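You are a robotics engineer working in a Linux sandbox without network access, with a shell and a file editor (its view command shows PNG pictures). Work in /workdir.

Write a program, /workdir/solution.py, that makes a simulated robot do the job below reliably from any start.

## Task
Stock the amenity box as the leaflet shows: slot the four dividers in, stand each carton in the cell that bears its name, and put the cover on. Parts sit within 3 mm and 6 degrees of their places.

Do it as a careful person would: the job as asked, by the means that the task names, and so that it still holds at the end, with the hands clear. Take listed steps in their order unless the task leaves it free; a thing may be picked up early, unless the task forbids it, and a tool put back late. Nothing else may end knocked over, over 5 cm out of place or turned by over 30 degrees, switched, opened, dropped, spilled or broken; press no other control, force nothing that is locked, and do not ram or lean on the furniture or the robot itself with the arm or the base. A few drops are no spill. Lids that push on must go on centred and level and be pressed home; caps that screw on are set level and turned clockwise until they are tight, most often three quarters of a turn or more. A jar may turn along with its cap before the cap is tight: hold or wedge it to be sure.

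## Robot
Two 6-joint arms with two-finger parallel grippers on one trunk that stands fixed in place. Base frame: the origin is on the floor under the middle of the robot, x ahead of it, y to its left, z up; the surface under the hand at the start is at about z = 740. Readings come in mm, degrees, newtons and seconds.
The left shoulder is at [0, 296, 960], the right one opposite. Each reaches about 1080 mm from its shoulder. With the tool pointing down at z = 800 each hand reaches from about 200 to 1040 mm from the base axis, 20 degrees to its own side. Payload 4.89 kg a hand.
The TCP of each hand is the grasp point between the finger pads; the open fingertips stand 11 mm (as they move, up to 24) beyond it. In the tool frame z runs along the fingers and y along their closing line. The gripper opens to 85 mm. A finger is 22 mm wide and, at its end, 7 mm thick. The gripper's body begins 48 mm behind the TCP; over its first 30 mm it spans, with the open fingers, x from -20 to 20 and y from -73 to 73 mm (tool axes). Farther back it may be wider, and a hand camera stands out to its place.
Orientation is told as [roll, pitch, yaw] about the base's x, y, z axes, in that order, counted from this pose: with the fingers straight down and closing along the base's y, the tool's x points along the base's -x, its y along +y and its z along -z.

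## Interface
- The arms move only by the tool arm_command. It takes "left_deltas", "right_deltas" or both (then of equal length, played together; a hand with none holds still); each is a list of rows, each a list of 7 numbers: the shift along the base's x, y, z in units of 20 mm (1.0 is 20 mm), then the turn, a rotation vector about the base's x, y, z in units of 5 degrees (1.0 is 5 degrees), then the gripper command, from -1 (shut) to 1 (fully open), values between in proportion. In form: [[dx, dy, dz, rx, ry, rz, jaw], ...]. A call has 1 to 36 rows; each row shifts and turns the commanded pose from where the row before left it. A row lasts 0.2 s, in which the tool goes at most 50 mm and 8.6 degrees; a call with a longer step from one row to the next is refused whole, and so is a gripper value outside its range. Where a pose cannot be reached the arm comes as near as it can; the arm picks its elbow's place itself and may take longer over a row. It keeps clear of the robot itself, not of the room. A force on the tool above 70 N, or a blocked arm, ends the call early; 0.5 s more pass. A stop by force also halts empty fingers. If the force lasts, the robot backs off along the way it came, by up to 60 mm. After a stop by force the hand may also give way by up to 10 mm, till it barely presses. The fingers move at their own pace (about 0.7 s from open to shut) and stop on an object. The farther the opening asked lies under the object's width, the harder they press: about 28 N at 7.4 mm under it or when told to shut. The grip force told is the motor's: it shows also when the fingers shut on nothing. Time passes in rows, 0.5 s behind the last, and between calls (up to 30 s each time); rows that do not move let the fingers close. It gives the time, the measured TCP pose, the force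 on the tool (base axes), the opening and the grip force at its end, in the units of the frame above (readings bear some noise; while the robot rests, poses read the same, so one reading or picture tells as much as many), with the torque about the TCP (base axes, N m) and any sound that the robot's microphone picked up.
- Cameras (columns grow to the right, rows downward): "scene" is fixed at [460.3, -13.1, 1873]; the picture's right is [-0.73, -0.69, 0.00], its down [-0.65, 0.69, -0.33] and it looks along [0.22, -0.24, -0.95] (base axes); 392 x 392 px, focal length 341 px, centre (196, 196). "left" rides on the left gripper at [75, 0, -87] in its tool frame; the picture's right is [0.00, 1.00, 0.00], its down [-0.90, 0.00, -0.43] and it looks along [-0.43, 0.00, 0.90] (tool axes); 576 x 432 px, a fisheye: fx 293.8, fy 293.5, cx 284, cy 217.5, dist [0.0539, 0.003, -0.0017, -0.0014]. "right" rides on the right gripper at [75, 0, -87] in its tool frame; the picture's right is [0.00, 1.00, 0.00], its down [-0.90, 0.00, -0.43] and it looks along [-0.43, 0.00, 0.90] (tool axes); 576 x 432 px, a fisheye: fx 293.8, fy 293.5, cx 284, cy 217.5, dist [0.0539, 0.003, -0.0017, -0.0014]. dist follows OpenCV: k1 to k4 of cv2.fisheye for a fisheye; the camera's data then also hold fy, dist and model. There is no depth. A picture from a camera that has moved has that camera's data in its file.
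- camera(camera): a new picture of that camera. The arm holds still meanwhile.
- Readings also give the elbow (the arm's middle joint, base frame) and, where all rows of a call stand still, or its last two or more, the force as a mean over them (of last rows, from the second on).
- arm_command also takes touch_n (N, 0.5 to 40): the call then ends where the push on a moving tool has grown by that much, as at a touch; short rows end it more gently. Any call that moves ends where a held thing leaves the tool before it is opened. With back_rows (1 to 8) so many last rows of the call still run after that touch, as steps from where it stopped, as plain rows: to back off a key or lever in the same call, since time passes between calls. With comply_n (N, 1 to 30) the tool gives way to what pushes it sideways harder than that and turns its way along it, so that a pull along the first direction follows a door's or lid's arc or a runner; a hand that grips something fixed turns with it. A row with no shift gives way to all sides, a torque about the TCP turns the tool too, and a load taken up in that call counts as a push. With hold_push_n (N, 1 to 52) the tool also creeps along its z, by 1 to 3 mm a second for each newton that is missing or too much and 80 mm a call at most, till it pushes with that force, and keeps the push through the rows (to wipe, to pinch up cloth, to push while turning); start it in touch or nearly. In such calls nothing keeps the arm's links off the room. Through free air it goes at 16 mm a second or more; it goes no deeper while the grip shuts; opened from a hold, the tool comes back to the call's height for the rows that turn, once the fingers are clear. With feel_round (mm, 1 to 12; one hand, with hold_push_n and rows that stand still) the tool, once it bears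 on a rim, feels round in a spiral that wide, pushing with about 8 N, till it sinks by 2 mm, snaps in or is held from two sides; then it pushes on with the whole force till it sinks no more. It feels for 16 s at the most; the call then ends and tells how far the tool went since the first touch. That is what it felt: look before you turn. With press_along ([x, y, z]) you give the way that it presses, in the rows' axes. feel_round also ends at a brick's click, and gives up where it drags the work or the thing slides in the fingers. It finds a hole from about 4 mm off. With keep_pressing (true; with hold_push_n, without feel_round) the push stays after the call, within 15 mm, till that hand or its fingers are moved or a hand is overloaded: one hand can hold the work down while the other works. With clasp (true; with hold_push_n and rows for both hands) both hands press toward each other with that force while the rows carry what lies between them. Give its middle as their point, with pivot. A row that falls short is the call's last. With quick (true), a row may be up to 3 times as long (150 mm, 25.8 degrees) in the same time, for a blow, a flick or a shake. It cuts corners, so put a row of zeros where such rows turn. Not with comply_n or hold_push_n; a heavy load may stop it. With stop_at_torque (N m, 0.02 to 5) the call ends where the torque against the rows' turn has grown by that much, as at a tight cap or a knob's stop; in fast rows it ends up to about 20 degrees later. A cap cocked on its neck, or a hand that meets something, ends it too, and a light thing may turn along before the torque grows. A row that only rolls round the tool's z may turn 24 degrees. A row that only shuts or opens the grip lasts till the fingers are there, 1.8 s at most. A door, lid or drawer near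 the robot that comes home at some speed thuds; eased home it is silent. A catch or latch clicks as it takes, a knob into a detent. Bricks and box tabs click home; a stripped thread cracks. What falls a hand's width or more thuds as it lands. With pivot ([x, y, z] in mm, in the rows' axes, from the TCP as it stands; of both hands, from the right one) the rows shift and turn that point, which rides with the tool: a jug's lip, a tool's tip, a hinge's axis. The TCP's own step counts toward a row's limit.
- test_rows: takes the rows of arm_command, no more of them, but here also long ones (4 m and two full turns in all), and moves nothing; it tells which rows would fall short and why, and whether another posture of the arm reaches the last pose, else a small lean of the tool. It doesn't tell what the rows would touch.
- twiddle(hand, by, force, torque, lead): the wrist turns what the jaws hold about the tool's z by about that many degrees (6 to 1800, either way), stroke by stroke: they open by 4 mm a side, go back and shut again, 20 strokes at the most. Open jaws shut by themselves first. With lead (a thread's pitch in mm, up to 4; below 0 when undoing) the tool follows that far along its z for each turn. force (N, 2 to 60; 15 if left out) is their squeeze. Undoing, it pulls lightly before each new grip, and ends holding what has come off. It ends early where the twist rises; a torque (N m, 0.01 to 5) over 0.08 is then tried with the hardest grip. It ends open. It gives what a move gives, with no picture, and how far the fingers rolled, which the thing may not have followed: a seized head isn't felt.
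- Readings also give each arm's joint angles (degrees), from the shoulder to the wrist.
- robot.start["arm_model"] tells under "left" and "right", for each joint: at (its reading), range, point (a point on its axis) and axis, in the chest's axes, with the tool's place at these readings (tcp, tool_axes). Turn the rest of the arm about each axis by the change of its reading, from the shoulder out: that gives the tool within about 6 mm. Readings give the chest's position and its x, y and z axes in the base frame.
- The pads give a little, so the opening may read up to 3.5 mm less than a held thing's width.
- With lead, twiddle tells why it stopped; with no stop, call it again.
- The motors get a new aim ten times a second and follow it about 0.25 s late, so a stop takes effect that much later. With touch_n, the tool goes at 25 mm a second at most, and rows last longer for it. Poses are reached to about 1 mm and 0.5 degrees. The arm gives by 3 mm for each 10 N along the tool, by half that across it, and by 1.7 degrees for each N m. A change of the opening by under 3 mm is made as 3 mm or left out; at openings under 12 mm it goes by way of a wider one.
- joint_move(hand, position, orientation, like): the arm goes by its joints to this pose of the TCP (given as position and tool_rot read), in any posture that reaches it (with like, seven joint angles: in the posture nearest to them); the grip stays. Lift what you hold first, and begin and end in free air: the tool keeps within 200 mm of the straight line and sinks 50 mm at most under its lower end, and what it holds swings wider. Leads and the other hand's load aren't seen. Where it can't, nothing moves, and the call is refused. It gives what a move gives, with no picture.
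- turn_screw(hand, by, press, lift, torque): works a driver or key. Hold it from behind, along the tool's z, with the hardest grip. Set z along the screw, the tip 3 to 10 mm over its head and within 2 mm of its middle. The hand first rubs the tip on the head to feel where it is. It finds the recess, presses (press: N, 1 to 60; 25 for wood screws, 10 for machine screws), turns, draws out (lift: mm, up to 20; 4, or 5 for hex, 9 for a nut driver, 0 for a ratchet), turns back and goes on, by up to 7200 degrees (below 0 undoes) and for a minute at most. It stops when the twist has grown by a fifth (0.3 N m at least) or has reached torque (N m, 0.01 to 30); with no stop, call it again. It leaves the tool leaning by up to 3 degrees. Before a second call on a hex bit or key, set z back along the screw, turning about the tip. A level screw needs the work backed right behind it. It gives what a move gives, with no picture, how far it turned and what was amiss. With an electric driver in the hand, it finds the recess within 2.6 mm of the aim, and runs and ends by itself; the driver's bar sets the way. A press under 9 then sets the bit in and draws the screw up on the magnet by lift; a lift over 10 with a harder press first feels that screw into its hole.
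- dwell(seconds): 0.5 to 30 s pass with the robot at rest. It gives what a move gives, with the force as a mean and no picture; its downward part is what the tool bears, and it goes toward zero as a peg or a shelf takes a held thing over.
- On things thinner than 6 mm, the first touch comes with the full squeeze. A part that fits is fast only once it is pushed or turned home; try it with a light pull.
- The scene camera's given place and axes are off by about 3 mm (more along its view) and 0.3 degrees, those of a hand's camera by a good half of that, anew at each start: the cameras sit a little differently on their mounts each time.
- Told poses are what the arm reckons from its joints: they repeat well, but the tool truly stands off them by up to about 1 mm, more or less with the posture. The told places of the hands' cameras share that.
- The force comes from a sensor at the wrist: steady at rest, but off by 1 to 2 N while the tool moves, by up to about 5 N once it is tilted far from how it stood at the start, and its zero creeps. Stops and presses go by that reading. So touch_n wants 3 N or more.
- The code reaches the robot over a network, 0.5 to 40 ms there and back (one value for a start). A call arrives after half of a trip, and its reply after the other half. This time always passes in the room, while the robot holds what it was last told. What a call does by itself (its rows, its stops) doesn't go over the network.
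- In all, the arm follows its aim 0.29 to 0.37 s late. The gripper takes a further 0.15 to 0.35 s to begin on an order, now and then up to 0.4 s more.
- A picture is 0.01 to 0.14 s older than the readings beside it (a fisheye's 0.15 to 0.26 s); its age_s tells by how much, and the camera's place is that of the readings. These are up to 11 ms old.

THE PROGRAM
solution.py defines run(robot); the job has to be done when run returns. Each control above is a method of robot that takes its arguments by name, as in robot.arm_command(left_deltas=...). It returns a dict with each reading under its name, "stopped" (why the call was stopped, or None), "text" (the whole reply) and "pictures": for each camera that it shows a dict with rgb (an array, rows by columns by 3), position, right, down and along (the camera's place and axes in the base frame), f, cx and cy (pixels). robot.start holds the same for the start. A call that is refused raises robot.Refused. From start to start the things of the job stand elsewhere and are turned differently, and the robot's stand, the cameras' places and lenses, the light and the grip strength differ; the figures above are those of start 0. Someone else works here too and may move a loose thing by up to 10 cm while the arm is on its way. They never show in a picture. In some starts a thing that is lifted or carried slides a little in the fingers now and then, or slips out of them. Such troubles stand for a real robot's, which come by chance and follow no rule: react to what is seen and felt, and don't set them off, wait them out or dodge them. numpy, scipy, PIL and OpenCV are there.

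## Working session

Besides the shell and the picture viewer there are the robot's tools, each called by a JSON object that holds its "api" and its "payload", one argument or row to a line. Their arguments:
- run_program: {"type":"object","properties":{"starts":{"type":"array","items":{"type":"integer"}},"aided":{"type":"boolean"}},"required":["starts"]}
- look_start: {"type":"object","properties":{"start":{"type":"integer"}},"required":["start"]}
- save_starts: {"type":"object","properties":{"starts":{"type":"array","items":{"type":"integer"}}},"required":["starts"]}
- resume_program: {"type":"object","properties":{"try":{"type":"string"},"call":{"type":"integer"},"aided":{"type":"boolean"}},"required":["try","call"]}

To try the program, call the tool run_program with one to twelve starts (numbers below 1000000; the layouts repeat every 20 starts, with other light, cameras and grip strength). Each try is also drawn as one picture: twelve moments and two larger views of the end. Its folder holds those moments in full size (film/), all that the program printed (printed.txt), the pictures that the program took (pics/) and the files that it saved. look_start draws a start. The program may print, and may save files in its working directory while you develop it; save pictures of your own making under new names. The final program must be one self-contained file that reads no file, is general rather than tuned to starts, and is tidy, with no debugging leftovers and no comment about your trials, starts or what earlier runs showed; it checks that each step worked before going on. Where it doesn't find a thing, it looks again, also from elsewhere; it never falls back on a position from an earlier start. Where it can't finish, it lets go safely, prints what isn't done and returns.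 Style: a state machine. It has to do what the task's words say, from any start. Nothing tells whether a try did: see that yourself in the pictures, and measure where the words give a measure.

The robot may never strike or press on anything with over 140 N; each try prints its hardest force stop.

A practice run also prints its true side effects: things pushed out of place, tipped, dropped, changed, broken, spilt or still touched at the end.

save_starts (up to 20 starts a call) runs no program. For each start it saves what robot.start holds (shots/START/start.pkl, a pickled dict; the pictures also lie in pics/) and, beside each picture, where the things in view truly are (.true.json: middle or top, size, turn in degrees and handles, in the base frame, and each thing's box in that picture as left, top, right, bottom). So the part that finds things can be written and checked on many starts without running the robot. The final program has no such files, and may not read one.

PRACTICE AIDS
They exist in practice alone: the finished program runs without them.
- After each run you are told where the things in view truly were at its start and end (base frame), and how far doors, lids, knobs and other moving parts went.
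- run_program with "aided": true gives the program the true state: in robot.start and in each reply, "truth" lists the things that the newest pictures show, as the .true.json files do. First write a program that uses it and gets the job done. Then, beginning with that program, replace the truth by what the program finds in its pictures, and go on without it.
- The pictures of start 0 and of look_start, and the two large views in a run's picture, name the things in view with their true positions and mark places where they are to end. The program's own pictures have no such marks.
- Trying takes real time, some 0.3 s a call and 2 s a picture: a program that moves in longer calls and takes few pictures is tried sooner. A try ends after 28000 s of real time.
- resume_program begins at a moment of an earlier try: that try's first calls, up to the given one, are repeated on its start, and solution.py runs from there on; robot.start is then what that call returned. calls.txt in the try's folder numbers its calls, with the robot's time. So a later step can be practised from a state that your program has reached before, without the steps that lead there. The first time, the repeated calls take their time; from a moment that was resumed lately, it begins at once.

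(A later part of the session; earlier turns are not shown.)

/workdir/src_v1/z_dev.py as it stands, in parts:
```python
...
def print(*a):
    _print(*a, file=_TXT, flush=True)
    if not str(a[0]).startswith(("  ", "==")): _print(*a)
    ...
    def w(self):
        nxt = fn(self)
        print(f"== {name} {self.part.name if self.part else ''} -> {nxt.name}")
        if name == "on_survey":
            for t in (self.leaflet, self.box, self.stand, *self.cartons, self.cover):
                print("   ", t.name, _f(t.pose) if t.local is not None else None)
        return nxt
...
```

```bash
cd /workdir && cat src/f_job.py src/z_dev.py
```

```text
# ---------------------------------------------------------------- the job

WORK_AREA = ((280.0, 1120.0), (-720.0, 720.0))
ON_TABLE = (3.0, 3.0, 0.7, 0.15, 0.15, 3.0)
SHIFTS = ((0, 0), (0, 9), (0, -9), (9, 0), (-9, 0))
MAX_TRIES = 8
OUTLOOKS = (
    {"left": (pose(450, 250, 1080), pose(680, 200, 1100, pitch=-15)),
     "right": (pose(450, -350, 1080), pose(700, -350, 1090, pitch=-15))},
    {"left": (pose(560, 420, 1040), pose(560, 40, 1060)),
     "right": (pose(560, -140, 1060), pose(420, -560, 1020), pose(720, -540, 1030, pitch=-15))})


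class State(enum.Enum):
    SURVEY = enum.auto()
    CHOOSE = enum.auto()
    APPROACH = enum.auto()
    SEARCH = enum.auto()
    GRASP = enum.auto()
    CARRY = enum.auto()
    INSERT = enum.auto()
    SLOT = enum.auto()
    REGRIP = enum.auto()
    RELEASE = enum.auto()
    CHECK = enum.auto()
    SET_DOWN = enum.auto()
    DROPPED = enum.auto()
    FINISH = enum.auto()
    DONE = enum.auto()


class Job:
    """The state machine: each state has a method that does its step and names the next state."""

    def __init__(self, robot):
        self.left, self.right = Arm(robot, "left"), Arm(robot, "right")
        self.leaflet = Thing("leaflet", leaflet_shape())
        self.box = Thing("box", box_shape())
        self.stand = Thing("stand", stand_shape())
        self.dividers = [
            Divider("first long divider", LONG_DIVIDER, pose(0.0, GROOVE_Y, FLOOR)),
            Divider("second long divider", LONG_DIVIDER, pose(0.0, -GROOVE_Y, FLOOR)),
            Divider("first short divider", SHORT_DIVIDER, pose(-GROOVE_X, 0.0, FLOOR, 90.0)),
            Divider("second short divider", SHORT_DIVIDER, pose(GROOVE_X, 0.0, FLOOR, 90.0))]
        for divider, (y, _) in zip(self.dividers, STAND_SLOTS):
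            divider.carrier, divider.local = self.stand, pose(0.0, y, STAND_SEAT)
        self.cartons = [Carton(*cell) for cell in CELLS]
        self.cover = Cover()
        self.parts = [*self.dividers, *self.cartons, self.cover]
        self.arm, self.part, self.grasp = self.left, None, None
        self.taken_at, self.wanted, self.misses = None, None, 0

    def run(self):
        state = State.SURVEY
        while state is not State.DONE:
            state = getattr(self, f"on_{state.name.lower()}")()

    # ------------------------------------------------------------ seeing

    def others(self, *left_out):
        things = [self.leaflet, self.box, self.stand, *self.parts]
        return solids(thing for thing in things if thing.known and thing not in left_out)

    def sketch_of(self, thing):
        if thing is self.box:
            return box_sketch([n for n, carton in enumerate(self.cartons) if carton.seated])
        if thing is self.stand:
            return stand_sketch([n for n, part in enumerate(self.dividers) if part.carrier is thing])
        return thing.shape.sketch

    def fit(self, thing, views, guess, shifts=((0.0, 0.0),)):
        """Fit a standing thing near a guess; what it carries goes along and hides its edges."""
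        before = thing.local, thing.carrier
        thing.put(guess)
        fit = fit_nearby(views, thing.shape, guess, ON_TABLE, self.others(thing), shifts)
        thing.local, thing.carrier = before
        fit.pose = levelled(fit.pose, guess[2, 3])
        return fit

    def discover(self, thing, views, area, least=0.4):
        """Search an area for a thing; spots taken by other things are left out."""
        fixed = [t for t in (self.leaflet, self.box, self.stand, self.cover)
                 if t is not thing and t.known]
        barred = [(transform(t.pose, (x, 0, 0))[:2], 20.0) for t in self.cartons
                  if t is not thing and t.known and t.shape.size[0] == thing.shape.size[0]
                  for x in np.linspace(-0.5, 0.5, 7) * t.shape.size[0]]
        yaws = np.arange(0.0, 180.0 if thing in self.parts else 360.0, 5.0)
        best = Fit(None)
        for _ in range(4):
            score, where = seek(views, self.sketch_of(thing), area, yaws, solids(fixed), barred)
            if score < 0.4:
                break
            fit = self.fit(thing, views, where, SHIFTS)
            best = max(best, fit, key=lambda found: found.support * min(found.count, 60))
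            if best.sound(0.75):
                break
            barred.append((where[:2, 3], 25.0))
        if best.sound(least):
            thing.put(best.pose)
        return best.sound(least)

    def locate(self, thing, view):
        """Find a thing where it was, or nearby if it has been moved."""
        fit = self.fit(thing, [view], thing.pose, SHIFTS)
        if fit.sound(0.6):
            thing.put(fit.pose)
            return True
        return self.discover(thing, [view], around(thing.pose, 130.0), least=0.55)

    def measure_held(self, view):
        """Fit the held part in the picture; it may have slid along the fingers."""
        part, best = self.part, (0.0, None)
        for slide in np.arange(-18.0, 18.1, 3.0):
            guess = view.hand @ inverse(self.grasp.hand) @ pose(x=slide)
            fit = fit_edges([view], part.shape, guess, part.play, reaches=(6, 4, 2, 2))
            merit = fit.count - 2.0 * fit.spread[0] - 0.1 * abs(slide)
            if fit.support > 0.55 and fit.spread[0] < 1.0 and merit > best[0]:
                best = (merit, fit.pose)
        if best[1] is not None:
            part.local = inverse(view.hand) @ best[1]
        return best[1] is not None

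    # ------------------------------------------------------------ moving

    def travel(self, arm, goal, rest=3):
        """Go to a pose clear of everything, with what the hand holds."""
        balls = gripper_balls(max(arm.width, arm.opening))
        load = [part for part in self.parts if part.carrier is arm]
        for part in load:
            balls = np.r_[balls, part_balls(part.shape, part.local)]
        route = plan_route(arm.aim, goal, balls, self.others(*load))
        return arm.move(*route, rest=rest)

    def take_turn(self, arm):
        """Clear the way for one arm."""
        other = self.right if arm is self.left else self.left
        if np.linalg.norm(difference(other.parking(), other.pose)[:3]) > 20.0:
            self.travel(other, other.parking(), rest=0)
        self.arm = arm

    def holding(self):
        return self.arm.grip > 3.0 and self.arm.width > max(2.0, self.part.squeeze + 1.0)

    def hand_at(self, seat):
        """The hand's pose that brings the held part to a pose in the box."""
        return self.box.pose @ seat @ pose(yaw=self.grasp.turn) @ inverse(self.part.local)

    def overview(self, outlooks):
        """Pictures of the whole table, from both hands."""
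        views = []
        for arm in (self.left, self.right):
            self.take_turn(arm)
            arm.opening = FULL_OPENING
            own = []
            for spot in outlooks[arm.side]:
                self.travel(arm, spot)
                own.append(arm.look())
            arm.calibrate(own)
            views += own
        return views

    def look_down_on(self, where):
        """A picture of a spot from well above it, or from as near to there as is clear."""
        arm = self.arm
        arm.opening = FULL_OPENING
        spot = pose(where[0, 3] - 10.0, where[1, 3], TABLE_Z + 220.0)
        for _ in range(20):
            gap = clearance(gripper_balls(FULL_OPENING), [spot], self.others())
            if arm.overreach(spot) < 0.0 and gap > 20.0:
                break
            spot = pose(x=-15.0) @ spot
        self.travel(arm, spot)
        return arm.look()

    # ------------------------------------------------------------ states

    def on_survey(self):
        """Find the leaflet, the box, the stand with its dividers, the cover and the cartons."""
        views = []
        for outlooks in OUTLOOKS:
            views += self.overview(outlooks)
            score, where = seek(views, self.leaflet.shape.sketch, ((600, 1100), (-400, 400)),
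                                np.arange(-40.0, 41.0, 4.0))
            if score > 0.4:
                self.leaflet.put(where)
            things = (self.box, self.stand, self.cover, *self.cartons)
            if all([thing.known or self.discover(thing, views, WORK_AREA) for thing in things]):
                break
        return State.CHOOSE

    def on_choose(self):
        self.part = next((part for part in self.parts if not part.seated), None)
        if self.part is None or self.part.tries >= MAX_TRIES:
            return State.FINISH
        self.part.tries += 1
        self.wanted = next((thing for thing in (self.box, self.part.carrier or self.part)
                            if not thing.known), None)
        return State.APPROACH if self.wanted is None else State.SEARCH

    def on_search(self):
        """Look for a missing thing from above its last place, then all over the table."""
        thing = self.wanted
        if thing.known:
            view = self.look_down_on(thing.pose)
            if self.discover(thing, [view], around(thing.pose, 140.0), least=0.55):
                return State.CHOOSE
        views = []
        for outlooks in OUTLOOKS:
            views += self.overview(outlooks)
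            if self.discover(thing, views, WORK_AREA):
                return State.CHOOSE
        return State.FINISH

    def on_approach(self):
        """Come down over the part in two stages, looking at each, as it may have been moved."""
        part = self.part
        for height in (45.0, part.bite + 8.0):
            arms = [self.left, self.right] if part.pose[1, 3] > 60.0 else [self.right, self.left]
            self.grasp = plan_grasp(arms, part, self.box.pose @ part.seat, self.others(part))
            if self.grasp is None:
                return State.FINISH
            self.take_turn(self.grasp.arm)
            self.arm.opening = part.across + 2 * part.margin
            before = part.pose
            self.travel(self.arm, raised(before @ self.grasp.hand, height))
            self.wanted = part.carrier or part
            if not self.locate(self.wanted, self.arm.look()):
                return State.SEARCH
            if np.linalg.norm(difference(part.pose, before)[:3]) > 12.0:
                return State.CHOOSE
        return State.GRASP

    def on_grasp(self):
        arm, part = self.arm, self.part
        goal = part.pose @ self.grasp.hand
        arm.move(at_height(goal, arm.aim[2, 3]))
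        if arm.feel(goal, force=6.0):
            arm.rise(30.0)
            return State.CHOOSE
        arm.set_opening(part.squeeze)
        if not self.holding():
            arm.set_opening(part.across + 2 * part.margin)
            arm.rise(30.0)
            return State.CHOOSE
        self.taken_at = (arm.aim, part.carrier, part.local)
        self.misses = 0
        lift = TABLE_Z + part.hover - part.pose[2, 3]
        part.put(part.pose, arm)
        arm.rise(lift, stride=8.0)
        return State.CARRY

    def on_carry(self):
        """Bring the part over its seat, and measure it and the box in one picture."""
        arm, part = self.arm, self.part
        spot = self.hand_at(at_height(part.show, part.hover))
        if self.holding():
            self.travel(arm, pose(*(part.lead * levelled(spot, 0.0)[:3, 0])) @ spot)
        if not self.holding():
            return State.DROPPED
        view = arm.look()
        self.wanted = None
        if not self.measure_held(view):
            return State.SET_DOWN
        if not self.locate(self.box, view):
            self.wanted = self.box
            return State.SET_DOWN
        return State.SLOT if part in self.dividers else State.INSERT

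    def on_slot(self):
        """Lead a divider in: one end first, pushed home in its groove, then the other end."""
        arm, part = self.arm, self.part
        aim = part.seat @ pose(y=(0.0, 0.0, 0.9, -0.9)[self.misses])
        goal, seat = self.hand_at(aim), self.box.pose @ aim
        length = part.shape.size[0]
        end = seat @ pose(yaw=0.0 if seat[:3, 0] @ goal[:3, 0] > 0 else 180.0) @ pose(x=-length / 2)

        def tipped(depth, tilt, shift, swing=0.0):
            return end @ pose(shift, 0.0, RIM - FLOOR - depth, swing, -tilt) @ inverse(end) @ goal

        above = tipped(RIM + 6.0 - part.hover, part.tilt, 1.5)
        arm.move(above)
        arm.trim(above, length)
        blocked = arm.feel(at_height(arm.aim, tipped(6.0, part.tilt, 1.5)[2, 3]), force=12.0)
        if not blocked:
            free = arm.torque
            arm.move(tipped(6.0, part.tilt, -0.7), stride=2.0)
            for number, aside in enumerate((0.0, 2.5, -2.5, 5.0, -5.0)):
                shift, swing = -1.5 - 0.4 * number, np.degrees(aside / length)
                arm.move(tipped(6.0, 0.0, shift, swing), stride=2.0, rest=2)
                blocked = np.linalg.norm(arm.torque - free) > 0.3
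                if not blocked:
                    arm.move(tipped(9.0, 0.0, shift + 1.0, swing), stride=2.0)
                    arm.feel(at_height(arm.aim, goal[2, 3] - 7.0), force=16.0, stride=1.5)
                    break
        if not self.holding():
            return State.DROPPED
        if arm.pose[2, 3] < goal[2, 3] + part.drop:
            return State.RELEASE
        arm.move(at_height(arm.aim, above[2, 3] + 10.0), stride=6.0)
        self.misses += 1
        return State.REGRIP if self.misses < 4 else State.SET_DOWN

    def on_regrip(self):
        """Stand a divider on a wall of the box and grip it anew, so that it lies level in the hand."""
        arm, part = self.arm, self.part
        gripped = inverse(self.grasp.hand)
        part.local = gripped @ pose(x=(inverse(gripped) @ part.local)[0, 3])
        goal = min((self.hand_at(wall) for wall in part.walls), key=arm.overreach)
        arm.move(raised(goal, 35.0))
        arm.move(raised(goal, 1.0), stride=3.0)
        if arm.feel(raised(goal, -4.0), force=4.0) and self.holding():
            arm.set_opening(part.across + 5.0)
            arm.move(at_height(arm.aim, goal[2, 3]))
            arm.set_opening(part.squeeze)
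        arm.rise(part.hover - RIM, stride=8.0)
        return State.CARRY

    def on_insert(self):
        """Lower a carton into its cell, or the cover onto the box, until it stands."""
        arm, part = self.arm, self.part
        goal = self.hand_at(part.seat)
        above = raised(goal, part.hover - FLOOR - 4.0)
        arm.move(above)
        if part is self.cover:
            arm.trim(above, part.shape.size[:2].max())
        arm.feel(at_height(arm.aim, goal[2, 3] - 6.0), force=5.0, stride=1.5)
        if not self.holding():
            return State.DROPPED
        if arm.pose[2, 3] < goal[2, 3] + part.drop:
            return State.RELEASE
        arm.move(at_height(arm.aim, above[2, 3] + 4.0), stride=6.0)
        self.misses += 1
        return State.CARRY if self.misses < 2 else State.SET_DOWN

    def on_release(self):
        arm, part = self.arm, self.part
        arm.set_opening(part.across + 7.0)
        part.put(self.box.pose @ part.seat, self.box)
        arm.rise(40.0, stride=6.0, rest=3)
        return State.CHECK

    def on_check(self):
        part = self.part
        view = self.arm.look()
        if part in self.dividers:
            self.locate(self.box, view)
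        fit_edges([view], part.shape, part.pose, ON_TABLE, self.others(part))
        part.seated = True
        self.box.shape = box_shape([(divider.shape.size, divider.seat)
                                    for divider in self.dividers if divider.seated])
        return State.CHOOSE

    def on_set_down(self):
        """Put the held part back where it was taken, and let go."""
        arm, part = self.arm, self.part
        hand, carrier, local = self.taken_at
        self.travel(arm, raised(hand, part.hover), rest=0)
        arm.feel(raised(hand, -4.0), force=5.0)
        if not self.holding():
            return State.DROPPED
        arm.set_opening(part.across + 2 * part.margin)
        part.carrier, part.local = carrier, local
        arm.rise(40.0, stride=8.0)
        return State.SEARCH if self.wanted is self.box else State.CHOOSE

    def on_dropped(self):
        part, last = self.part, self.part.pose
        part.put(None)
        view = self.look_down_on(last)
        if part in self.dividers or not self.discover(part, [view], around(last, 120.0), least=0.7):
            part.seated = True
        return State.CHOOSE

    def on_finish(self):
        for arm in (self.arm, self.right if self.arm is self.left else self.left):
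            self.travel(arm, arm.parking(), rest=0)
        missing = [part.name for part in self.parts if not part.seated]
        print("Not done: " + ", ".join(missing) if missing else "The box is stocked and covered.")
        return State.DONE


def run(robot):
    Job(robot).run()


# ================================================================ development logging
import pickle as _pk
_LOG = []
_print = print
_TXT = open("log.txt", "w") if __name__ != "offline" else None
def print(*a):
    _print(*a, file=_TXT, flush=True)
    if not str(a[0]).startswith(("  ", "==")): _print(*a)
_f = lambda P: " ".join("%.1f" % v for v in (*P[:3, 3], *angles_of(P)))
_NPIC = [0]
def _wrap_state(name):
    fn = getattr(Job, name)
    def w(self):
        nxt = fn(self)
        print(f"== {name} {self.part.name if self.part else ''} -> {nxt.name}")
        if name == "on_survey":
            for t in (self.leaflet, self.box, self.stand, *self.cartons, self.cover):
                print("   ", t.name, _f(t.pose) if t.local is not None else None)
        return nxt
    setattr(Job, name, w)
for _n in [n for n in dir(Job) if n.startswith("on_")]:
    _wrap_state(_n)
_play0 = Arm._play
def _play(self, steps, **o):
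    s = _play0(self, steps, **o)
    print(f"  {self.side[0]} n{len(steps)} {o or ''} -> {_f(self.pose)} F{self.force.tolist()} T{self._T} w{self.width} g{self.grip} t{self._t}", ("STOP" + ("" if "as much as was asked" in s else " " + s)) if s else "")
    return s
Arm._play = _play
_read0 = Arm._read
def _read(self, r):
    _read0(self, r); self._t = r["t"]; self._T = r[f"{self.side}_ft_torque"]
Arm._read = _read
_look0 = Arm.look
def _look(self):
    v = _look0(self); v.n = _NPIC[0]; _NPIC[0] += 1
    _LOG.append(("look", v.n, self.side, self.width, v.grey, self.mount.copy()))
    print(f"  look {v.n}")
    return v
Arm.look = _look
_fit0 = fit_edges
def fit_edges(views, shape, guess, leeway, others=(), reaches=(8, 5, 3, 2, 2)):
    r = _fit0(views, shape, guess, leeway, others, reaches)
    _LOG.append(("fit", [v.n for v in views], tuple(shape.size), shape.colours[0], guess, leeway, [(np.array(s.blocks), p, s.colour) for s, p in others], reaches, r.pose, r.support))
    if reaches[0] != 6: print(f"  fit#{len(_LOG)-1} v{[v.n for v in views]} {shape.size[0]:.0f} {shape.colours[0]} sup {r.support:.2f} n{r.count} at {_f(r.pose)} d {np.round(step_of(inverse(guess) @ r.pose), 1).tolist()} sx {r.spread[0]:.2f}")
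    return r
_mh0 = Job.measure_held
def _mh(self, view):
    ok = _mh0(self, view)
    P = view.hand @ self.part.local
    print(f"  held {ok} at {_f(P @ pose(z=self.part.shape.size[2] / 2))} d {np.round(step_of(self.grasp.hand @ self.part.local), 1).tolist()}")
    return ok
Job.measure_held = _mh
_init0 = Job.__init__
_JOB = []
def _init(self, robot):
    _init0(self, robot); _JOB.append(self)
Job.__init__ = _init
class _Spy:
    def __init__(s, r): s._r = r
    def __getattr__(s, k): return getattr(s._r, k)
    def camera(s, **k):
        o = s._r.camera(**k)
        tr = o.get("truth")
        if tr:
            if isinstance(tr, dict): tr = tr.get("things", tr)
            _LOG.append(("truth", _NPIC[0], tr))
            p = _JOB[0].part if _JOB else None
            if p is not None:
                key = " ".join(p.name.split()[-2:])
                print("  truth", [(t["centre"], t["yaw"], t["tilt"]) for t in tr if key in t["name"] or t["name"] == "amenity box"])
        return o
_run0 = run
def run(robot):
    try:
        _run0(_Spy(robot))
    finally:
        _pk.dump(_LOG, open("log.pkl", "wb"))
```

```bash
cd /workdir && cat dbg.py sm.sh lg.sh acc.py t6.py && ls && ls runs | tail -30
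```

```text
import numpy as np, cv2, json, core as S
from cam import load
def mkview(f,w=85.2,grey=None):
    c=load(f)
    if 'dist' in c: c['dist']=np.array(c['dist'])
    v=S.View(c,w,grey); v.rgb=c['rgb']; return v
def draw(view,shape,P,others=(),sc=2,im=None,reach=2):
    if im is None: im=cv2.resize(view.rgb[:,:,::-1],None,fx=sc,fy=sc,interpolation=cv2.INTER_CUBIC)
    pts,px,n,col=S.edges_in_view(view,shape,P,others)
    if len(pts)<1: return im
    miss,w=S.match_edges(view,px,n,col,reach)
    for p,m,ww in zip(px,miss,w):
        c=(0,255,0) if abs(m)<1 and ww>0.2 else ((0,0,255) if ww>0.2 else (255,0,255))
        q=(p+0.5)*sc-0.5
        cv2.circle(im,(int(round(q[0]*16)),int(round(q[1]*16))),12,c,-1,cv2.LINE_AA,4)
    return im
def show(P): 
    from scipy.spatial.transform import Rotation as R
    return np.round(np.r_[P[:3,3],R.from_matrix(P[:3,:3]).as_euler('xyz',degrees=True)],2).tolist()
import pickle,glob,os
class Run:
    def __init__(s,d):
        d=sorted(glob.glob('runs/'+d+'*'))[-1] if not os.path.isdir(d) else d
        s.d=d;s.log=pickle.load(open(d+'/log.pkl','rb'))
        s.files=[f for f in sorted(glob.glob(d+'/pics/*.png'),key=lambda f:int(os.path.basename(f).split('_')[0])) if not os.path.basename(f).startswith('000')]
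        s.looks={e[1]:e for e in s.log if e[0]=='look'}
        s.truth={e[1]:e[2] for e in s.log if e[0]=='truth'}
    def view(s,n):
        e=s.looks[n];c=load(s.files[n]);c['dist']=np.array(c['dist'])
        m=[x for x in s.looks.values() if x[2]==e[2]][-1][5]
        v=S.View(c,e[3],e[4],m);v.rgb=c['rgb'];v.n=n;return v
    def fit(s,k):
        _,vs,size,col,guess,lee,oth,reaches,P,sup=s.log[k]
        size=tuple(float(x) for x in size)
        sh=(S.box_shape() if size[0]==335 else S.cover_shape() if size[0]==137 else S.stand_shape() if size[0]==90 else S.divider_shape(size) if size[1]==5 else S.carton_shape(size,col.split()[0]))
        O=[]
        for b,p,*c in oth:
            o=S.Shape((0,0,0),c[0] if c else ('x' if abs(np.ptp(b[0][:,2])-34)<.1 else 'wood'));o.blocks=list(b);O.append((o,p))
        return [s.view(n) for n in vs],sh,guess,lee,O,reaches,P
    def drawfit(s,k,sc=1.5,refit=False):
        V,sh,g,lee,O,re,P=s.fit(k)
        if refit: P=S.fit_edges(V,sh,g,lee,O,re).pose
        im=draw(V[0],sh,P,O,sc);cv2.putText(im,f'{s.d[5:]} fit{k} v{V[0].n}',(5,15),0,.5,(0,255,255),1);return im
def sheet(ims,cols,out='v/m.png'):
    ims=list(ims)
    while len(ims)%cols: ims.append(np.zeros_like(ims[0]))
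    cv2.imwrite(out,np.vstack([np.hstack(ims[i:i+cols]) for i in range(0,len(ims),cols)]))
# usage: sm.sh runprefix : compact per-start summary of unusual events
for d in runs/$1*; do echo "$(basename $d) t$(tail -1 $d/calls.txt | cut -d' ' -f2): $(grep '^==' $d/log.txt | grep -v -E 'choose .* -> APPROACH|approach .* -> GRASP|grasp .* -> CARRY|carry .* -> (SLOT|INSERT)|-> RELEASE|-> CHECK|check .* -> CHOOSE|survey|on_finish|choose  -> FINISH|regrip .* -> CARRY' | sed -e 's/== on_//; s/ carton//; s/ divider//; s/ -> />/; s/first /1/; s/second /2/' | uniq -c | awk '{c=$1; $1=""; printf "%s%s;", $0, (c>1?" x" c:"")}') $(grep -v -E '^(==|  )' $d/log.txt | grep -v 'is stocked' | cut -c1-40)"; done
# usage: lg.sh rundir from-pattern nlines
awk -v pat="$2" -v n="$3" '$0~pat&&!p{p=1} p&&c<n&&!/look/&&!(/^  [lr] n[123] /){c++; print}' runs/$1/log.txt | sed -e 's/ T\[[^]]*\]//; s/ t[0-9.]* *$//; s/\.0\b//g; s/, /,/g; s/{.touch_n.: \([0-9]*\)}/T\1/' | cut -c1-150
from dbg import *
import sys
# final placement errors (box frame) from the logged truth
for d in sorted(sum([glob.glob('runs/'+a+'*') for a in sys.argv[1:]],[])):
    R=Run(d); last={}
    for n in sorted(R.truth):
        T=R.truth[n]; b=[t for t in T if t['name']=='amenity box']
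        if not b: continue
        B=S.pose(*b[0]['centre'][:2],740,b[0]['yaw'])
        for t in T:
            p=S.transform(S.inverse(B),t['centre'])
            if abs(p[0])<160 and abs(p[1])<60 and t['name'].endswith('carton') and p[2]<27:
                c=(int(round(p[0]/120.7)),int(round(p[1]/37)))
                last[c]=(p[0]-c[0]*120.7,p[1]-c[1]*37,S.wrap(t['yaw']-b[0]['yaw'],180))
    if last: print(d[5:],' '.join('%.1f,%.1f,%.0f'%v for c,v in sorted(last.items())))
from dbg import *
from data import sets
import time,sys
AREA=[(280,1120),(-720,720)]
def calib(fs):
    ims=[]
    for f in fs:
        v=mkview(f);v.free[:]=1
        r=S.fit_edges([v],S.fingertips_shape(),v.hand,[4,4,4,.01,.01,.01],reaches=(12,8,4,2,2)); ims.append((r.support,-(S.inverse(v.hand)@r.pose)[:3,3]))
    return max(ims,key=lambda a:a[0])[1]
def views(fs):
    m={k:calib([f for f in fs if k in f]) for k in ('left','right')}
    V=[]
    for f in fs:
        c=load(f);c['dist']=np.array(c['dist']);v=S.View(c,85.2,None,m['left' if 'left' in f else 'right']);v.rgb=c['rgb'];V.append(v)
    return V
FLAT=[8,8,.5,.1,.1,10]
if __name__=='__main__':
  for d,fs,tr in sets():
    if 'runs' not in d: continue
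    t0=time.time();V=views(fs[2:]);out=[]
    def rep(name,sc,P,sh,oth,off=0,per=180):
        r=S.fit_edges(V,sh,P,FLAT,oth,reaches=(5,3,2,2));P=r.pose
        c=[t for t in tr if t['name'].startswith(name)]
        t=min(c,key=lambda t:np.hypot(*(P[:2,3]-t['centre'][:2])))
        out.append(f"{name[:4]} {sc:.2f},{r.support:.2f} {np.hypot(*(P[:2,3]-t['centre'][:2])):.0f}/{S.wrap(S.yaw_of(P)-t['yaw']-off,per):.0f}")
        return P
    ls=S.leaflet_shape();sc,L=S.seek(V,ls.sketch,[(600,1100),(-400,400)],np.arange(-40,41,4));out.append(f'L {sc:.2f} {L[0,3]:.0f},{L[1,3]:.0f},{S.yaw_of(L):.0f}')
    scr=[(ls,L)];bs=S.box_shape()
    sc,B=S.seek(V,S.box_sketch(()),AREA,np.arange(0,360,5),scr);B=rep('amenity',sc,B,bs,scr,per=360);scr.append((bs,B))
    sc,P=S.seek(V,S.stand_sketch(range(4)),AREA,np.arange(0,360,4),scr);ss=S.stand_shape()
    dv=[(S.divider_shape(z),P@S.pose(y=y,z=5)) for y,z in S.STAND_SLOTS]
    P=rep('divider',sc,P,ss,scr+dv,90,360);scr.append((ss,P))
    cs=S.cover_shape();sc,C=S.seek(V,cs.sketch,AREA,np.arange(0,180,4),scr,[(B[:2,3],100)]);C=rep('bamboo',sc,C,cs,scr,90);scr.append((cs,C))
    bar=[]
    for name,col,c,r in S.CELLS:
        sh=S.carton_shape(S.SHORT_CARTON if c else S.LONG_CARTON,col)
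        sc,P=S.seek(V,sh.sketch,AREA,np.arange(0,180,6),scr,bar);P=rep(name,sc,P,sh,scr)
        bar+=[(S.transform(P,[x,0,0])[:2],25) for x in ((0,) if c else (-80,-40,0,40,80))]
    print(d[-3:],' | '.join(out),round(time.time()-t0))
acc.py
build.sh
cam.py
core.py
data.py
dbg.py
gm.py
lg.sh
mont.py
only_div.py
pics
runs
shots
sm.sh
solution.py
src
src_v1
start0
summ.py
t1.py
t10.py
t11.py
t12.py
t13.py
t14.py
t15.py
t16.py
t2.py
t3.py
t4.py
t5.py
t6.py
t7.py
t8.py
t9.py
t_seek.py
v
x1.py
x2.py
x3.py
x4.py
x5.py
x6.py
xlib.py
014_start14
014_start15
014_start6
014_start7
014_start9
015_start10
015_start13
015_start16
015_start17
015_start18
015_start19
015_start22
015_start23
015_start24
015_start25
015_start26
015_start6
016_start6
017_start10
017_start13
017_start16
017_start17
017_start18
017_start19
017_start22
017_start23
017_start24
017_start25
017_start27
017_start28
```

```bash
cd /workdir && cat t15.py t16.py t14.py only_div.py data.py; sed -n 1,60p runs/017_start23/log.txt | cut -c1-170
```

```text
from dbg import *
import sys,pickle
from multiprocessing import Pool
def one(d):
    R=Run(d);V=[R.view(i) for i in range(4)];T=sum([R.truth.get(i,[]) for i in range(4)],[])
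    if not T: return []
    class Rb: start=pickle.load(open('shots/2/start.pkl','rb'))
    J=S.Job(Rb)
    sc,L=S.seek(V,J.leaflet.shape.sketch,((600,1100),(-400,400)),np.arange(-40.,41,4));J.leaflet.put(L)
    for t in (J.box,J.stand,J.cover): J.discover(t,V,S.WORK_AREA)
    fixed=S.solids([t for t in(J.leaflet,J.box,J.stand,J.cover) if t.known]);out=[]
    for c in J.cartons:
        if c.colour not in('black','white','blue','red'): continue
        bar=[]
        for k in range(5):
            sc,P=S.seek(V,c.shape.sketch,S.WORK_AREA,np.arange(0,180.,5),fixed,bar)
            if sc<.4: break
            f=J.fit(c,V,P,S.SHIFTS);fs=[J.fit(c,[v],f.pose) for v in V]
            b=max(fs,key=lambda f:f.support*min(f.count,40))
            e=min([np.hypot(*(f.pose[:2,3]-t['centre'][:2])) for t in T if t['name']==c.name]+[999])
            out.append((d[5:],c.colour,k,e<8,sc,f.support,f.count,f.spread[:2].max(),b.support,b.count,b.spread[:2].max(),e))
            bar.append((P[:2,3],40 if c.shape.size[0]<100 else 90))
    return out
if __name__=='__main__':
    ds=sorted(glob.glob('runs/014*')+glob.glob('runs/016*')+glob.glob('runs/017*'))
    rows=sum(Pool(2).map(one,ds),[]);pickle.dump(rows,open('v/rows15.pkl','wb'))
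    tr=[r for r in rows if r[3]];fa=[r for r in rows if not r[3]]
    print(len(tr),len(fa))
    for r in sorted(tr,key=lambda r:r[8])[:10]+[r for r in tr if r[2]>0]: print('T',r[:3],np.round(r[4:],2))
    for r in sorted(fa,key=lambda r:-r[8]*min(r[9],40))[:14]: print('F',r[:3],np.round(r[4:],2))
from dbg import *
import re
best={}
for d in sorted(glob.glob('runs/017*'))[:6]:
    R=Run(d)
    for n in sorted(R.truth):
        if n<20 or n not in R.looks: continue
        v=None
        for t in R.truth[n]:
            if not t['name'].endswith('carton') or t['centre'][2]!=757: continue
            if v is None: v=R.view(n)
            L=160 if t['name'][:4] in('comb','dent') else 55
            P=S.pose(*t['centre'][:2],740,t['yaw']);e=S.transform(S.inverse(P),v.eye);s=np.sign(e[1])
            e0=e-[0,11*s,17];q=abs(e0[1])/np.linalg.norm(e0)**2
            C=S.transform(P,[(x,11*s,z) for x in(-27,27) for z in(0,34)])
            if S.sample(v.free,v.project(C)).min()<1: continue
            k=(t['name'],s)
            if k not in best or q>best[k][0]: best[k]=(q,v,P,L)
ims=[]
for (name,s),(q,v,P,L) in sorted(best.items()):
    col=[c for n,c,*_ in S.CELLS if name.startswith(n)][0]
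    P=S.fit_edges([v],S.carton_shape((L,22.,34.),col),P,S.ON_TABLE).pose
    xs,zs=np.meshgrid(-s*np.arange(-40,40,.25),np.arange(38,-4,-.25))
    im=S.sample(v.rgb[:,:,::-1].copy(),v.project(S.transform(P,np.stack([xs,0*xs+11*s,zs],-1))))
    for z in(0,10,17,24,34): im[int((38-z)*4),:14]=(0,255,255)
    ims.append(im)
sheet(ims,4)
from dbg import *
import re,sys
rows=[]
for d in sorted(glob.glob('runs/016*')+glob.glob('runs/017*')):
    R=Run(d);L=open(d+'/log.txt').read().split('\n')
    for i,l in enumerate(L):
        if l.startswith('== on_check') and 'carton' in l:
            k=int(re.search(r'fit#(\d+)',L[i-1]).group(1))
            V,sh,g,lee,O,re_,P=R.fit(k);v=V[0]
            B=[p for o,p in O if np.ptp(o.blocks[0][:,0])==335][0]
            oth=[(o,p) for o,p in O if np.ptp(o.blocks[0][:,0])!=335]
            seats=[(S.LONG_DIVIDER,S.pose(0,s*S.GROOVE_Y,S.FLOOR)) for s in(1,-1)]+[(S.SHORT_DIVIDER,S.pose(s*S.GROOVE_X,0,S.FLOOR,90)) for s in(1,-1)]
            fb=S.fit_edges(V,S.box_shape(seats),B,S.ON_TABLE,oth+[(sh,P)])
            seat=S.inverse(B)@g
            T=R.truth[v.n];b=[t for t in T if t['name']=='amenity box']
            if not b: continue
            TB=S.pose(*b[0]['centre'][:2],740,b[0]['yaw'])
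            c=min([t for t in T if t['name'].endswith('carton')],key=lambda t:np.hypot(*(g[:2,3]-t['centre'][:2])))
            # use the fitted yaw for the true box (truth yaw is rounded)
            TB=S.pose(*b[0]['centre'][:2],740,S.yaw_of(fb.pose))
            te=S.transform(S.inverse(TB@seat),c['centre'])[:2]
            e1=S.transform(S.inverse(g),S.transform(P,(0,0,17)))[:2]
            e2=S.transform(S.inverse(fb.pose@seat),S.transform(P,(0,0,17)))[:2]
            s=np.sign(g[:3,0]@v.hand[:3,0])
            rows.append((d[5:],sh.size[0],*(s*te),*(s*e1),*(s*e2),fb.support,R.log[k][-1]))
import pickle;pickle.dump(rows,open('v/rows14.pkl','wb'))
A=np.array([r[1:] for r in rows],float)
for n,m in(('short',A[:,0]==55),('long',A[:,0]==160)):
    a=A[m];print(n,len(a))
    for nm,x in(('true',a[:,1:3]),('check-true',a[:,3:5]-a[:,1:3]),('check2-true',a[:,5:7]-a[:,1:3]),('check2',a[:,5:7])):
        print('  ',nm,'mean',x.mean(0).round(2),'sd',x.std(0).round(2),'max',np.abs(x).max(0).round(1))
    print('   sup box min',np.sort(a[:,7])[:4].round(2),'carton',np.sort(a[:,8])[:4].round(2))
for r in rows:
    if np.hypot(r[2],r[3])>1.9 or np.hypot(r[6],r[7])>1.7: print(r[0],r[1],np.round(r[2:],1))
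_i1 = Job.__init__
def _i2(self, robot):
    _i1(self, robot)
    self.parts_all = self.parts
def _choose(self, f=Job.on_choose):
    if all(d.seated for d in self.dividers): return State.DONE
    return f(self)
Job.on_choose = _choose
import glob,json,os,pickle,numpy as np
from cam import *
def sets():
    for d in sorted(glob.glob('runs/*/truth.json')):
        d=os.path.dirname(d)
        tr={}
        for t in json.load(open(d+'/truth.json')): tr[(t['name'],round(t['centre'][0]/8),round(t['centre'][1]/8))]=t
        yield d,[f for f in sorted(glob.glob(d+'/pics/*.png')) if 'scene' not in f],list(tr.values())
    for d in sorted(glob.glob('shots/*'),key=lambda s:int(s[6:])):
        tr={}
        for f in glob.glob(d+'/pics/*.true.json'):
            for t in json.load(open(f))['things']: tr[(t['name'],tuple(t['centre']))]=t
        yield d,[d+'/pics/000_left.png',d+'/pics/000_right.png'],list(tr.values())
  r n8  -> 420.3 -500.0 1019.6 0.0 -0.1 0.1 F[-0.1, 0.2, 0.3] T[-0.02, 0.01, -0.01] w85.3 g0.0 t2.3 
  l n11  -> 449.8 249.8 1079.9 0.0 0.0 0.0 F[0.1, 0.0, 0.0] T[0.01, 0.0, -0.01] w85.3 g0.0 t5.2 
  look 0
  l n11  -> 680.3 200.1 1099.4 0.1 -15.2 -0.1 F[-0.7, 0.6, -0.8] T[-0.09, -0.13, -0.03] w85.3 g0.1 t8.1 
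  look 1
  fit#4 v[0] 22 black sup 0.98 n45 at 447.3 250.4 1079.2 -0.1 -0.1 -0.1 d [-2.0, 0.4, -0.7, -0.0, -0.0, 0.0] sx 0.17
  fit#5 v[1] 22 black sup 0.96 n44 at 678.1 200.6 1098.4 0.1 -15.2 -0.2 d [-1.9, 0.5, -0.7, -0.0, -0.0, 0.0] sx 0.18
  l n14  -> 419.6 500.1 1019.5 0.0 -0.4 -0.2 F[0.0, -0.2, 0.3] T[0.02, -0.01, 0.01] w85.3 g0.1 t11.7 
  r n9  -> 450.3 -350.4 1079.5 0.0 0.0 -0.1 F[-0.1, -0.5, 0.5] T[0.07, -0.01, -0.02] w85.3 g0.1 t14.1 
  look 2
  r n12  -> 700.7 -350.3 1089.6 -0.1 -15.1 0.1 F[-1.4, 0.3, 0.5] T[-0.03, -0.19, -0.01] w85.3 g0.2 t17.3 
  look 3
  fit#10 v[2] 22 black sup 1.00 n46 at 450.3 -350.1 1082.8 -0.0 -0.0 -0.1 d [-0.5, 0.6, 3.3, -0.0, -0.0, 0.0] sx 0.17
  fit#11 v[3] 22 black sup 0.89 n41 at 699.5 -350.3 1092.6 -0.1 -15.2 0.0 d [-0.6, 0.5, 3.0, -0.0, 0.0, 0.0] sx 0.19
  fit#12 v[0, 1, 2, 3] 335 wood sup 0.94 n3178 at 590.1 -53.4 739.1 -90.0 -0.3 -0.0 d [-1.6, 0.1, -0.9, -0.0, -0.3, -0.0] sx 0.09
  fit#13 v[0, 1, 2, 3] 90 wood sup 0.75 n184 at 497.0 237.4 739.9 -1.7 0.0 0.0 d [-3.0, -1.7, -0.1, 0.0, 0.0, 0.3] sx 0.24
  fit#14 v[0, 1, 2, 3] 90 wood sup 0.74 n182 at 497.0 237.5 739.9 -1.7 0.0 0.0 d [-3.0, -10.6, -0.1, 0.0, 0.0, 0.3] sx 0.24
  fit#15 v[0, 1, 2, 3] 90 wood sup 0.74 n183 at 497.0 237.4 739.9 -1.7 0.0 0.0 d [-3.0, 7.3, -0.1, 0.0, 0.0, 0.3] sx 0.24
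  fit#16 v[0, 1, 2, 3] 90 wood sup 0.75 n185 at 497.0 237.4 739.8 -1.7 0.0 0.0 d [-11.9, -1.7, -0.2, 0.0, 0.0, 0.3] sx 0.24
  fit#17 v[0, 1, 2, 3] 90 wood sup 0.73 n180 at 496.9 237.4 740.0 -1.7 0.0 0.0 d [5.9, -1.7, 0.0, 0.0, 0.0, 0.3] sx 0.24
  fit#18 v[0, 1, 2, 3] 90 wood sup 0.28 n85 at 444.7 86.9 740.0 -95.6 -0.0 0.0 d [-2.4, 5.5, -0.0, 0.0, -0.0, -0.6] sx 0.35
  fit#19 v[0, 1, 2, 3] 90 wood sup 0.28 n84 at 444.8 86.9 740.0 -95.6 -0.0 0.0 d [-2.4, -3.4, -0.0, 0.0, -0.0, -0.6] sx 0.36
  fit#20 v[0, 1, 2, 3] 90 wood sup 0.16 n53 at 429.6 88.4 740.0 -95.7 -0.0 0.0 d [-2.6, -0.7, -0.0, 0.0, -0.0, -0.7] sx 0.35
  fit#21 v[0, 1, 2, 3] 90 wood sup 0.29 n87 at 444.7 86.7 739.9 -95.6 -0.0 0.0 d [-11.2, 5.5, -0.1, 0.0, -0.0, -0.6] sx 0.34
  fit#22 v[0, 1, 2, 3] 90 wood sup 0.28 n85 at 444.7 87.1 740.1 -95.6 0.0 0.0 d [6.4, 5.5, 0.1, 0.0, 0.0, -0.6] sx 0.36
  fit#23 v[0, 1, 2, 3] 90 wood sup 0.14 n43 at 447.4 134.1 740.0 -93.0 -0.0 -0.0 d [-3.2, 1.1, -0.0, -0.0, -0.0, 3.0] sx 0.73
  fit#24 v[0, 1, 2, 3] 90 wood sup 0.14 n43 at 447.8 134.1 740.0 -93.1 -0.0 0.0 d [-3.3, -7.5, 0.0, 0.0, -0.0, 2.9] sx 0.75
  fit#25 v[0, 1, 2, 3] 90 wood sup 0.13 n40 at 446.3 134.4 739.9 -95.7 -0.0 -0.0 d [-3.4, 8.9, -0.1, -0.0, -0.0, 0.3] sx 0.80
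  fit#26 v[0, 1, 2, 3] 90 wood sup 0.19 n62 at 446.1 118.9 739.8 -93.2 -0.0 -0.0 d [3.0, 1.4, -0.2, -0.0, -0.0, 2.8] sx 1.19
  fit#27 v[0, 1, 2, 3] 90 wood sup 0.13 n40 at 446.5 135.2 740.0 -95.9 0.0 0.0 d [4.8, 0.0, 0.0, 0.0, 0.0, 0.1] sx 0.79
  fit#28 v[0, 1, 2, 3] 90 wood sup 0.07 n23 at 525.7 186.1 740.0 73.2 0.0 -0.0 d [0.7, -1.5, -0.0, -0.0, 0.0, 5.2] sx 1.40
  fit#29 v[0, 1, 2, 3] 90 wood sup 0.07 n23 at 523.8 187.7 739.9 75.0 -0.0 -0.0 d [1.5, -8.2, -0.1, -0.0, -0.0, 7.0] sx 1.15
  fit#30 v[0, 1, 2, 3] 90 wood sup 0.09 n28 at 530.6 183.1 740.1 66.6 0.0 0.0 d [-0.2, 1.8, 0.1, 0.0, 0.0, -1.4] sx 1.54
  fit#31 v[0, 1, 2, 3] 90 wood sup 0.05 n19 at 528.5 191.2 740.1 76.0 0.0 0.0 d [-2.5, -2.2, 0.1, 0.0, 0.0, 8.0] sx 1.42
  fit#32 v[0, 1, 2, 3] 90 wood sup 0.06 n18 at 525.8 179.3 740.0 69.1 0.0 -0.0 d [3.5, -4.1, -0.0, -0.0, 0.0, 1.1] sx 1.51
  fit#33 v[0, 1, 2, 3] 137 wood sup 0.99 n770 at 421.6 -34.6 738.4 174.7 0.0 0.2 d [-0.2, 5.6, -1.6, 0.2, 0.0, 1.7] sx 0.10
  fit#34 v[0, 1, 2, 3] 55 black sup 0.82 n69 at 394.2 -391.7 740.0 103.6 -0.0 -0.0 d [-1.2, 2.1, -0.0, -0.0, -0.0, 0.6] sx 0.34
  fit#35 v[0, 1, 2, 3] 55 black sup 0.82 n69 at 394.1 -391.7 740.0 103.4 -0.0 0.0 d [-1.2, -6.8, -0.0, 0.0, -0.0, 0.4] sx 0.33
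  fit#36 v[0, 1, 2, 3] 55 black sup 0.38 n32 at 407.9 -388.1 740.0 104.0 -0.0 -0.0 d [-0.8, -3.0, 0.0, -0.0, -0.0, 1.0] sx 0.61
  fit#37 v[0, 1, 2, 3] 55 black sup 0.82 n69 at 394.1 -391.5 740.0 103.4 -0.0 -0.0 d [-10.1, 2.2, 0.0, -0.0, -0.0, 0.4] sx 0.33
  fit#38 v[0, 1, 2, 3] 55 black sup 0.82 n69 at 394.2 -391.8 740.0 103.6 0.0 -0.0 d [7.6, 2.1, -0.0, -0.0, 0.0, 0.6] sx 0.34
  fit#39 v[0, 1, 2, 3] 55 pink sup 0.99 n83 at 360.2 -482.9 740.1 3.7 -0.0 -0.0 d [-2.4, -3.6, 0.1, -0.0, -0.0, -5.3] sx 0.28
  fit#40 v[0, 1, 2, 3] 55 blue sup 0.98 n246 at 626.9 -253.5 740.1 171.2 0.0 0.0 d [1.6, -3.3, 0.1, 0.0, 0.0, -1.8] sx 0.21
  fit#41 v[0, 1, 2, 3] 160 white lit sup 0.73 n183 at 553.3 -370.0 740.0 33.4 0.0 -0.0 d [3.0, 0.3, 0.0, -0.0, 0.0, -1.6] sx 0.27
  fit#42 v[0, 1, 2, 3] 160 white lit sup 0.73 n183 at 553.2 -370.0 740.1 33.4 0.0 -0.0 d [3.0, -8.6, 0.1, -0.0, 0.0, -1.6] sx 0.28
  fit#43 v[0, 1, 2, 3] 160 white lit sup 0.73 n183 at 553.3 -370.0 739.9 33.4 -0.0 -0.0 d [3.0, 9.3, -0.1, -0.0, -0.0, -1.6] sx 0.27
  fit#44 v[0, 1, 2, 3] 160 white lit sup 0.73 n182 at 553.4 -370.0 740.0 33.4 -0.0 -0.0 d [-5.9, 0.3, -0.0, -0.0, -0.0, -1.6] sx 0.27
  fit#45 v[0, 1, 2, 3] 160 white lit sup 0.73 n184 at 553.2 -370.1 740.1 33.4 0.0 -0.0 d [11.9, 0.3, 0.1, -0.0, 0.0, -1.6] sx 0.28
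  fit#46 v[0, 1, 2, 3] 160 white lit sup 0.42 n121 at 571.4 -358.0 740.1 33.5 -0.0 -0.0 d [-0.5, 0.3, 0.1, -0.0, 0.0, -2.5] sx 1.57
  fit#47 v[0, 1, 2, 3] 160 white lit sup 0.43 n122 at 572.4 -357.3 740.1 33.5 0.0 -0.0 d [0.7, -8.6, 0.1, -0.0, 0.0, -2.5] sx 1.85
  fit#48 v[0, 1, 2, 3] 160 white lit sup 0.43 n123 at 572.7 -357.2 740.0 33.5 -0.0 -0.0 d [1.1, 9.2, -0.0, -0.0, -0.0, -2.5] sx 1.75
  fit#49 v[0, 1, 2, 3] 160 white lit sup 0.40 n116 at 579.8 -352.4 740.1 33.5 0.0 -0.0 d [0.6, -0.1, 0.1, -0.0, 0.0, -2.5] sx 1.66
  fit#50 v[0, 1, 2, 3] 160 white lit sup 0.72 n181 at 553.5 -369.9 739.9 33.4 -0.0 -0.0 d [-13.0, 1.2, -0.1, -0.0, -0.0, -2.6] sx 0.28
  fit#51 v[0, 1, 2, 3] 160 white lit sup 0.45 n86 at 520.1 -392.0 740.1 33.6 -0.0 -0.0 d [-0.8, 0.6, 0.1, -0.0, -0.0, -3.4] sx 1.71
  fit#52 v[0, 1, 2, 3] 160 white lit sup 0.46 n86 at 519.9 -392.0 740.2 33.6 -0.0 -0.0 d [-0.9, -8.3, 0.2, -0.0, -0.0, -3.4] sx 1.72
  fit#53 v[0, 1, 2, 3] 160 white lit sup 0.44 n84 at 520.1 -392.1 739.9 33.6 -0.0 -0.0 d [-0.8, 9.5, -0.1, -0.0, -0.0, -3.4] sx 1.72
  fit#54 v[0, 1, 2, 3] 160 white lit sup 0.47 n92 at 527.7 -386.9 740.1 33.6 -0.0 -0.0 d [-0.5, 0.1, 0.1, -0.0, -0.0, -3.4] sx 1.67
  fit#55 v[0, 1, 2, 3] 160 white lit sup 0.40 n74 at 512.6 -396.9 740.0 33.6 -0.0 -0.0 d [-0.7, 1.1, 0.0, -0.0, -0.0, -3.4] sx 1.98
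  fit#56 v[0, 1, 2, 3] 160 white lit sup 0.33 n103 at 592.4 -344.1 740.1 33.4 0.0 -0.0 d [-0.5, 0.2, 0.1, -0.0, 0.0, 3.4] sx 1.77
  fit#57 v[0, 1, 2, 3] 160 white lit sup 0.33 n102 at 592.1 -344.2 740.2 33.4 0.0 -0.0 d [-0.9, -8.8, 0.2, -0.0, 0.0, 3.4] sx 2.11
```

```bash
cd /workdir && cat > t17.py <<'E'
import glob,re,numpy as np,collections
W=collections.defaultdict(list);SX=collections.defaultdict(list)
for d in sorted(glob.glob('runs/01[467]*')):
    L=open(d+'/log.txt').read().split('\n');last=0
    for i,l in enumerate(L):
        if l.startswith('=='):
            kind='div' if 'divider' in l else 'cover' if 'cover' in l else 'long' if re.search('comb|dental',l) else 'short'
            if l.startswith('== on_grasp') and 'CARRY' in l:
                m=re.search(r' w([\d.]+) g([\d.]+)',L[i-2]);W[kind].append((float(m[1]),float(m[2])))
            if l.startswith('== on_approach') and 'GRASP' in l:
                k=-1
                for x in L[last:i]:
                    if 'look' in x: k+=1;first=True
                    elif 'fit#' in x and first:
                        m=re.search(r'sup ([\d.]+) n(\d+).* sx ([\d.inf]+)',x);SX[kind,k].append((float(m[1]),int(m[2]),float(m[3])));first=False
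            last=i
for k,v in W.items(): print(k,np.min(v,0),np.max(v,0))
for k,v in SX.items():
    v=np.array(v);print(k,len(v),'sup',np.sort(v[:,0])[:5],'n',np.sort(v[:,1])[:3],'sx',np.sort(v[:,2])[-8:])
E
python3 t17.py
```

```text
div [ 4.7 17.4] [ 5.3 38.6]
short [21.2  7.4] [22.1 20. ]
long [21.5  7.3] [21.8 18.4]
cover [21.8 19.4] [22.1 41. ]
('div', 0) 92 sup [0.7  0.71 0.72 0.74 0.75] n [57. 59. 61.] sx [0.39 0.39 0.4  0.4  0.4  0.4  0.41 0.42]
('div', 1) 92 sup [0.86 0.86 0.88 0.88 0.89] n [49. 55. 56.] sx [0.45 0.45 0.45 0.45 0.46 0.48 0.48 0.48]
('short', 0) 115 sup [0.38 0.64 0.67 0.7  0.7 ] n [32. 54. 59.] sx [0.32 0.32 0.32 0.33 0.35 0.36 0.38 0.43]
('short', 1) 115 sup [0.63 0.64 0.64 0.65 0.68] n [55. 57. 58.] sx [0.33 0.34 0.35 0.36 0.37 0.37 0.38 0.38]
('long', 0) 55 sup [0.73 0.93 0.93 0.94 0.94] n [104. 132. 134.] sx [0.23 0.23 0.24 0.25 0.25 0.26 0.28 3.  ]
('long', 1) 55 sup [0.7  0.89 0.89 0.91 0.91] n [100. 126. 126.] sx [0.2  0.2  0.2  0.21 0.22 0.22 0.32 3.  ]
('cover', 0) 20 sup [0.74 0.75 0.76 0.79 0.8 ] n [238. 248. 251.] sx [0.07 0.07 0.08 0.08 0.08 0.08 0.09 0.09]
('cover', 1) 20 sup [0.76 0.76 0.83 0.85 0.86] n [230. 244. 247.] sx [0.07 0.07 0.07 0.07 0.07 0.08 0.09 0.09]
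```

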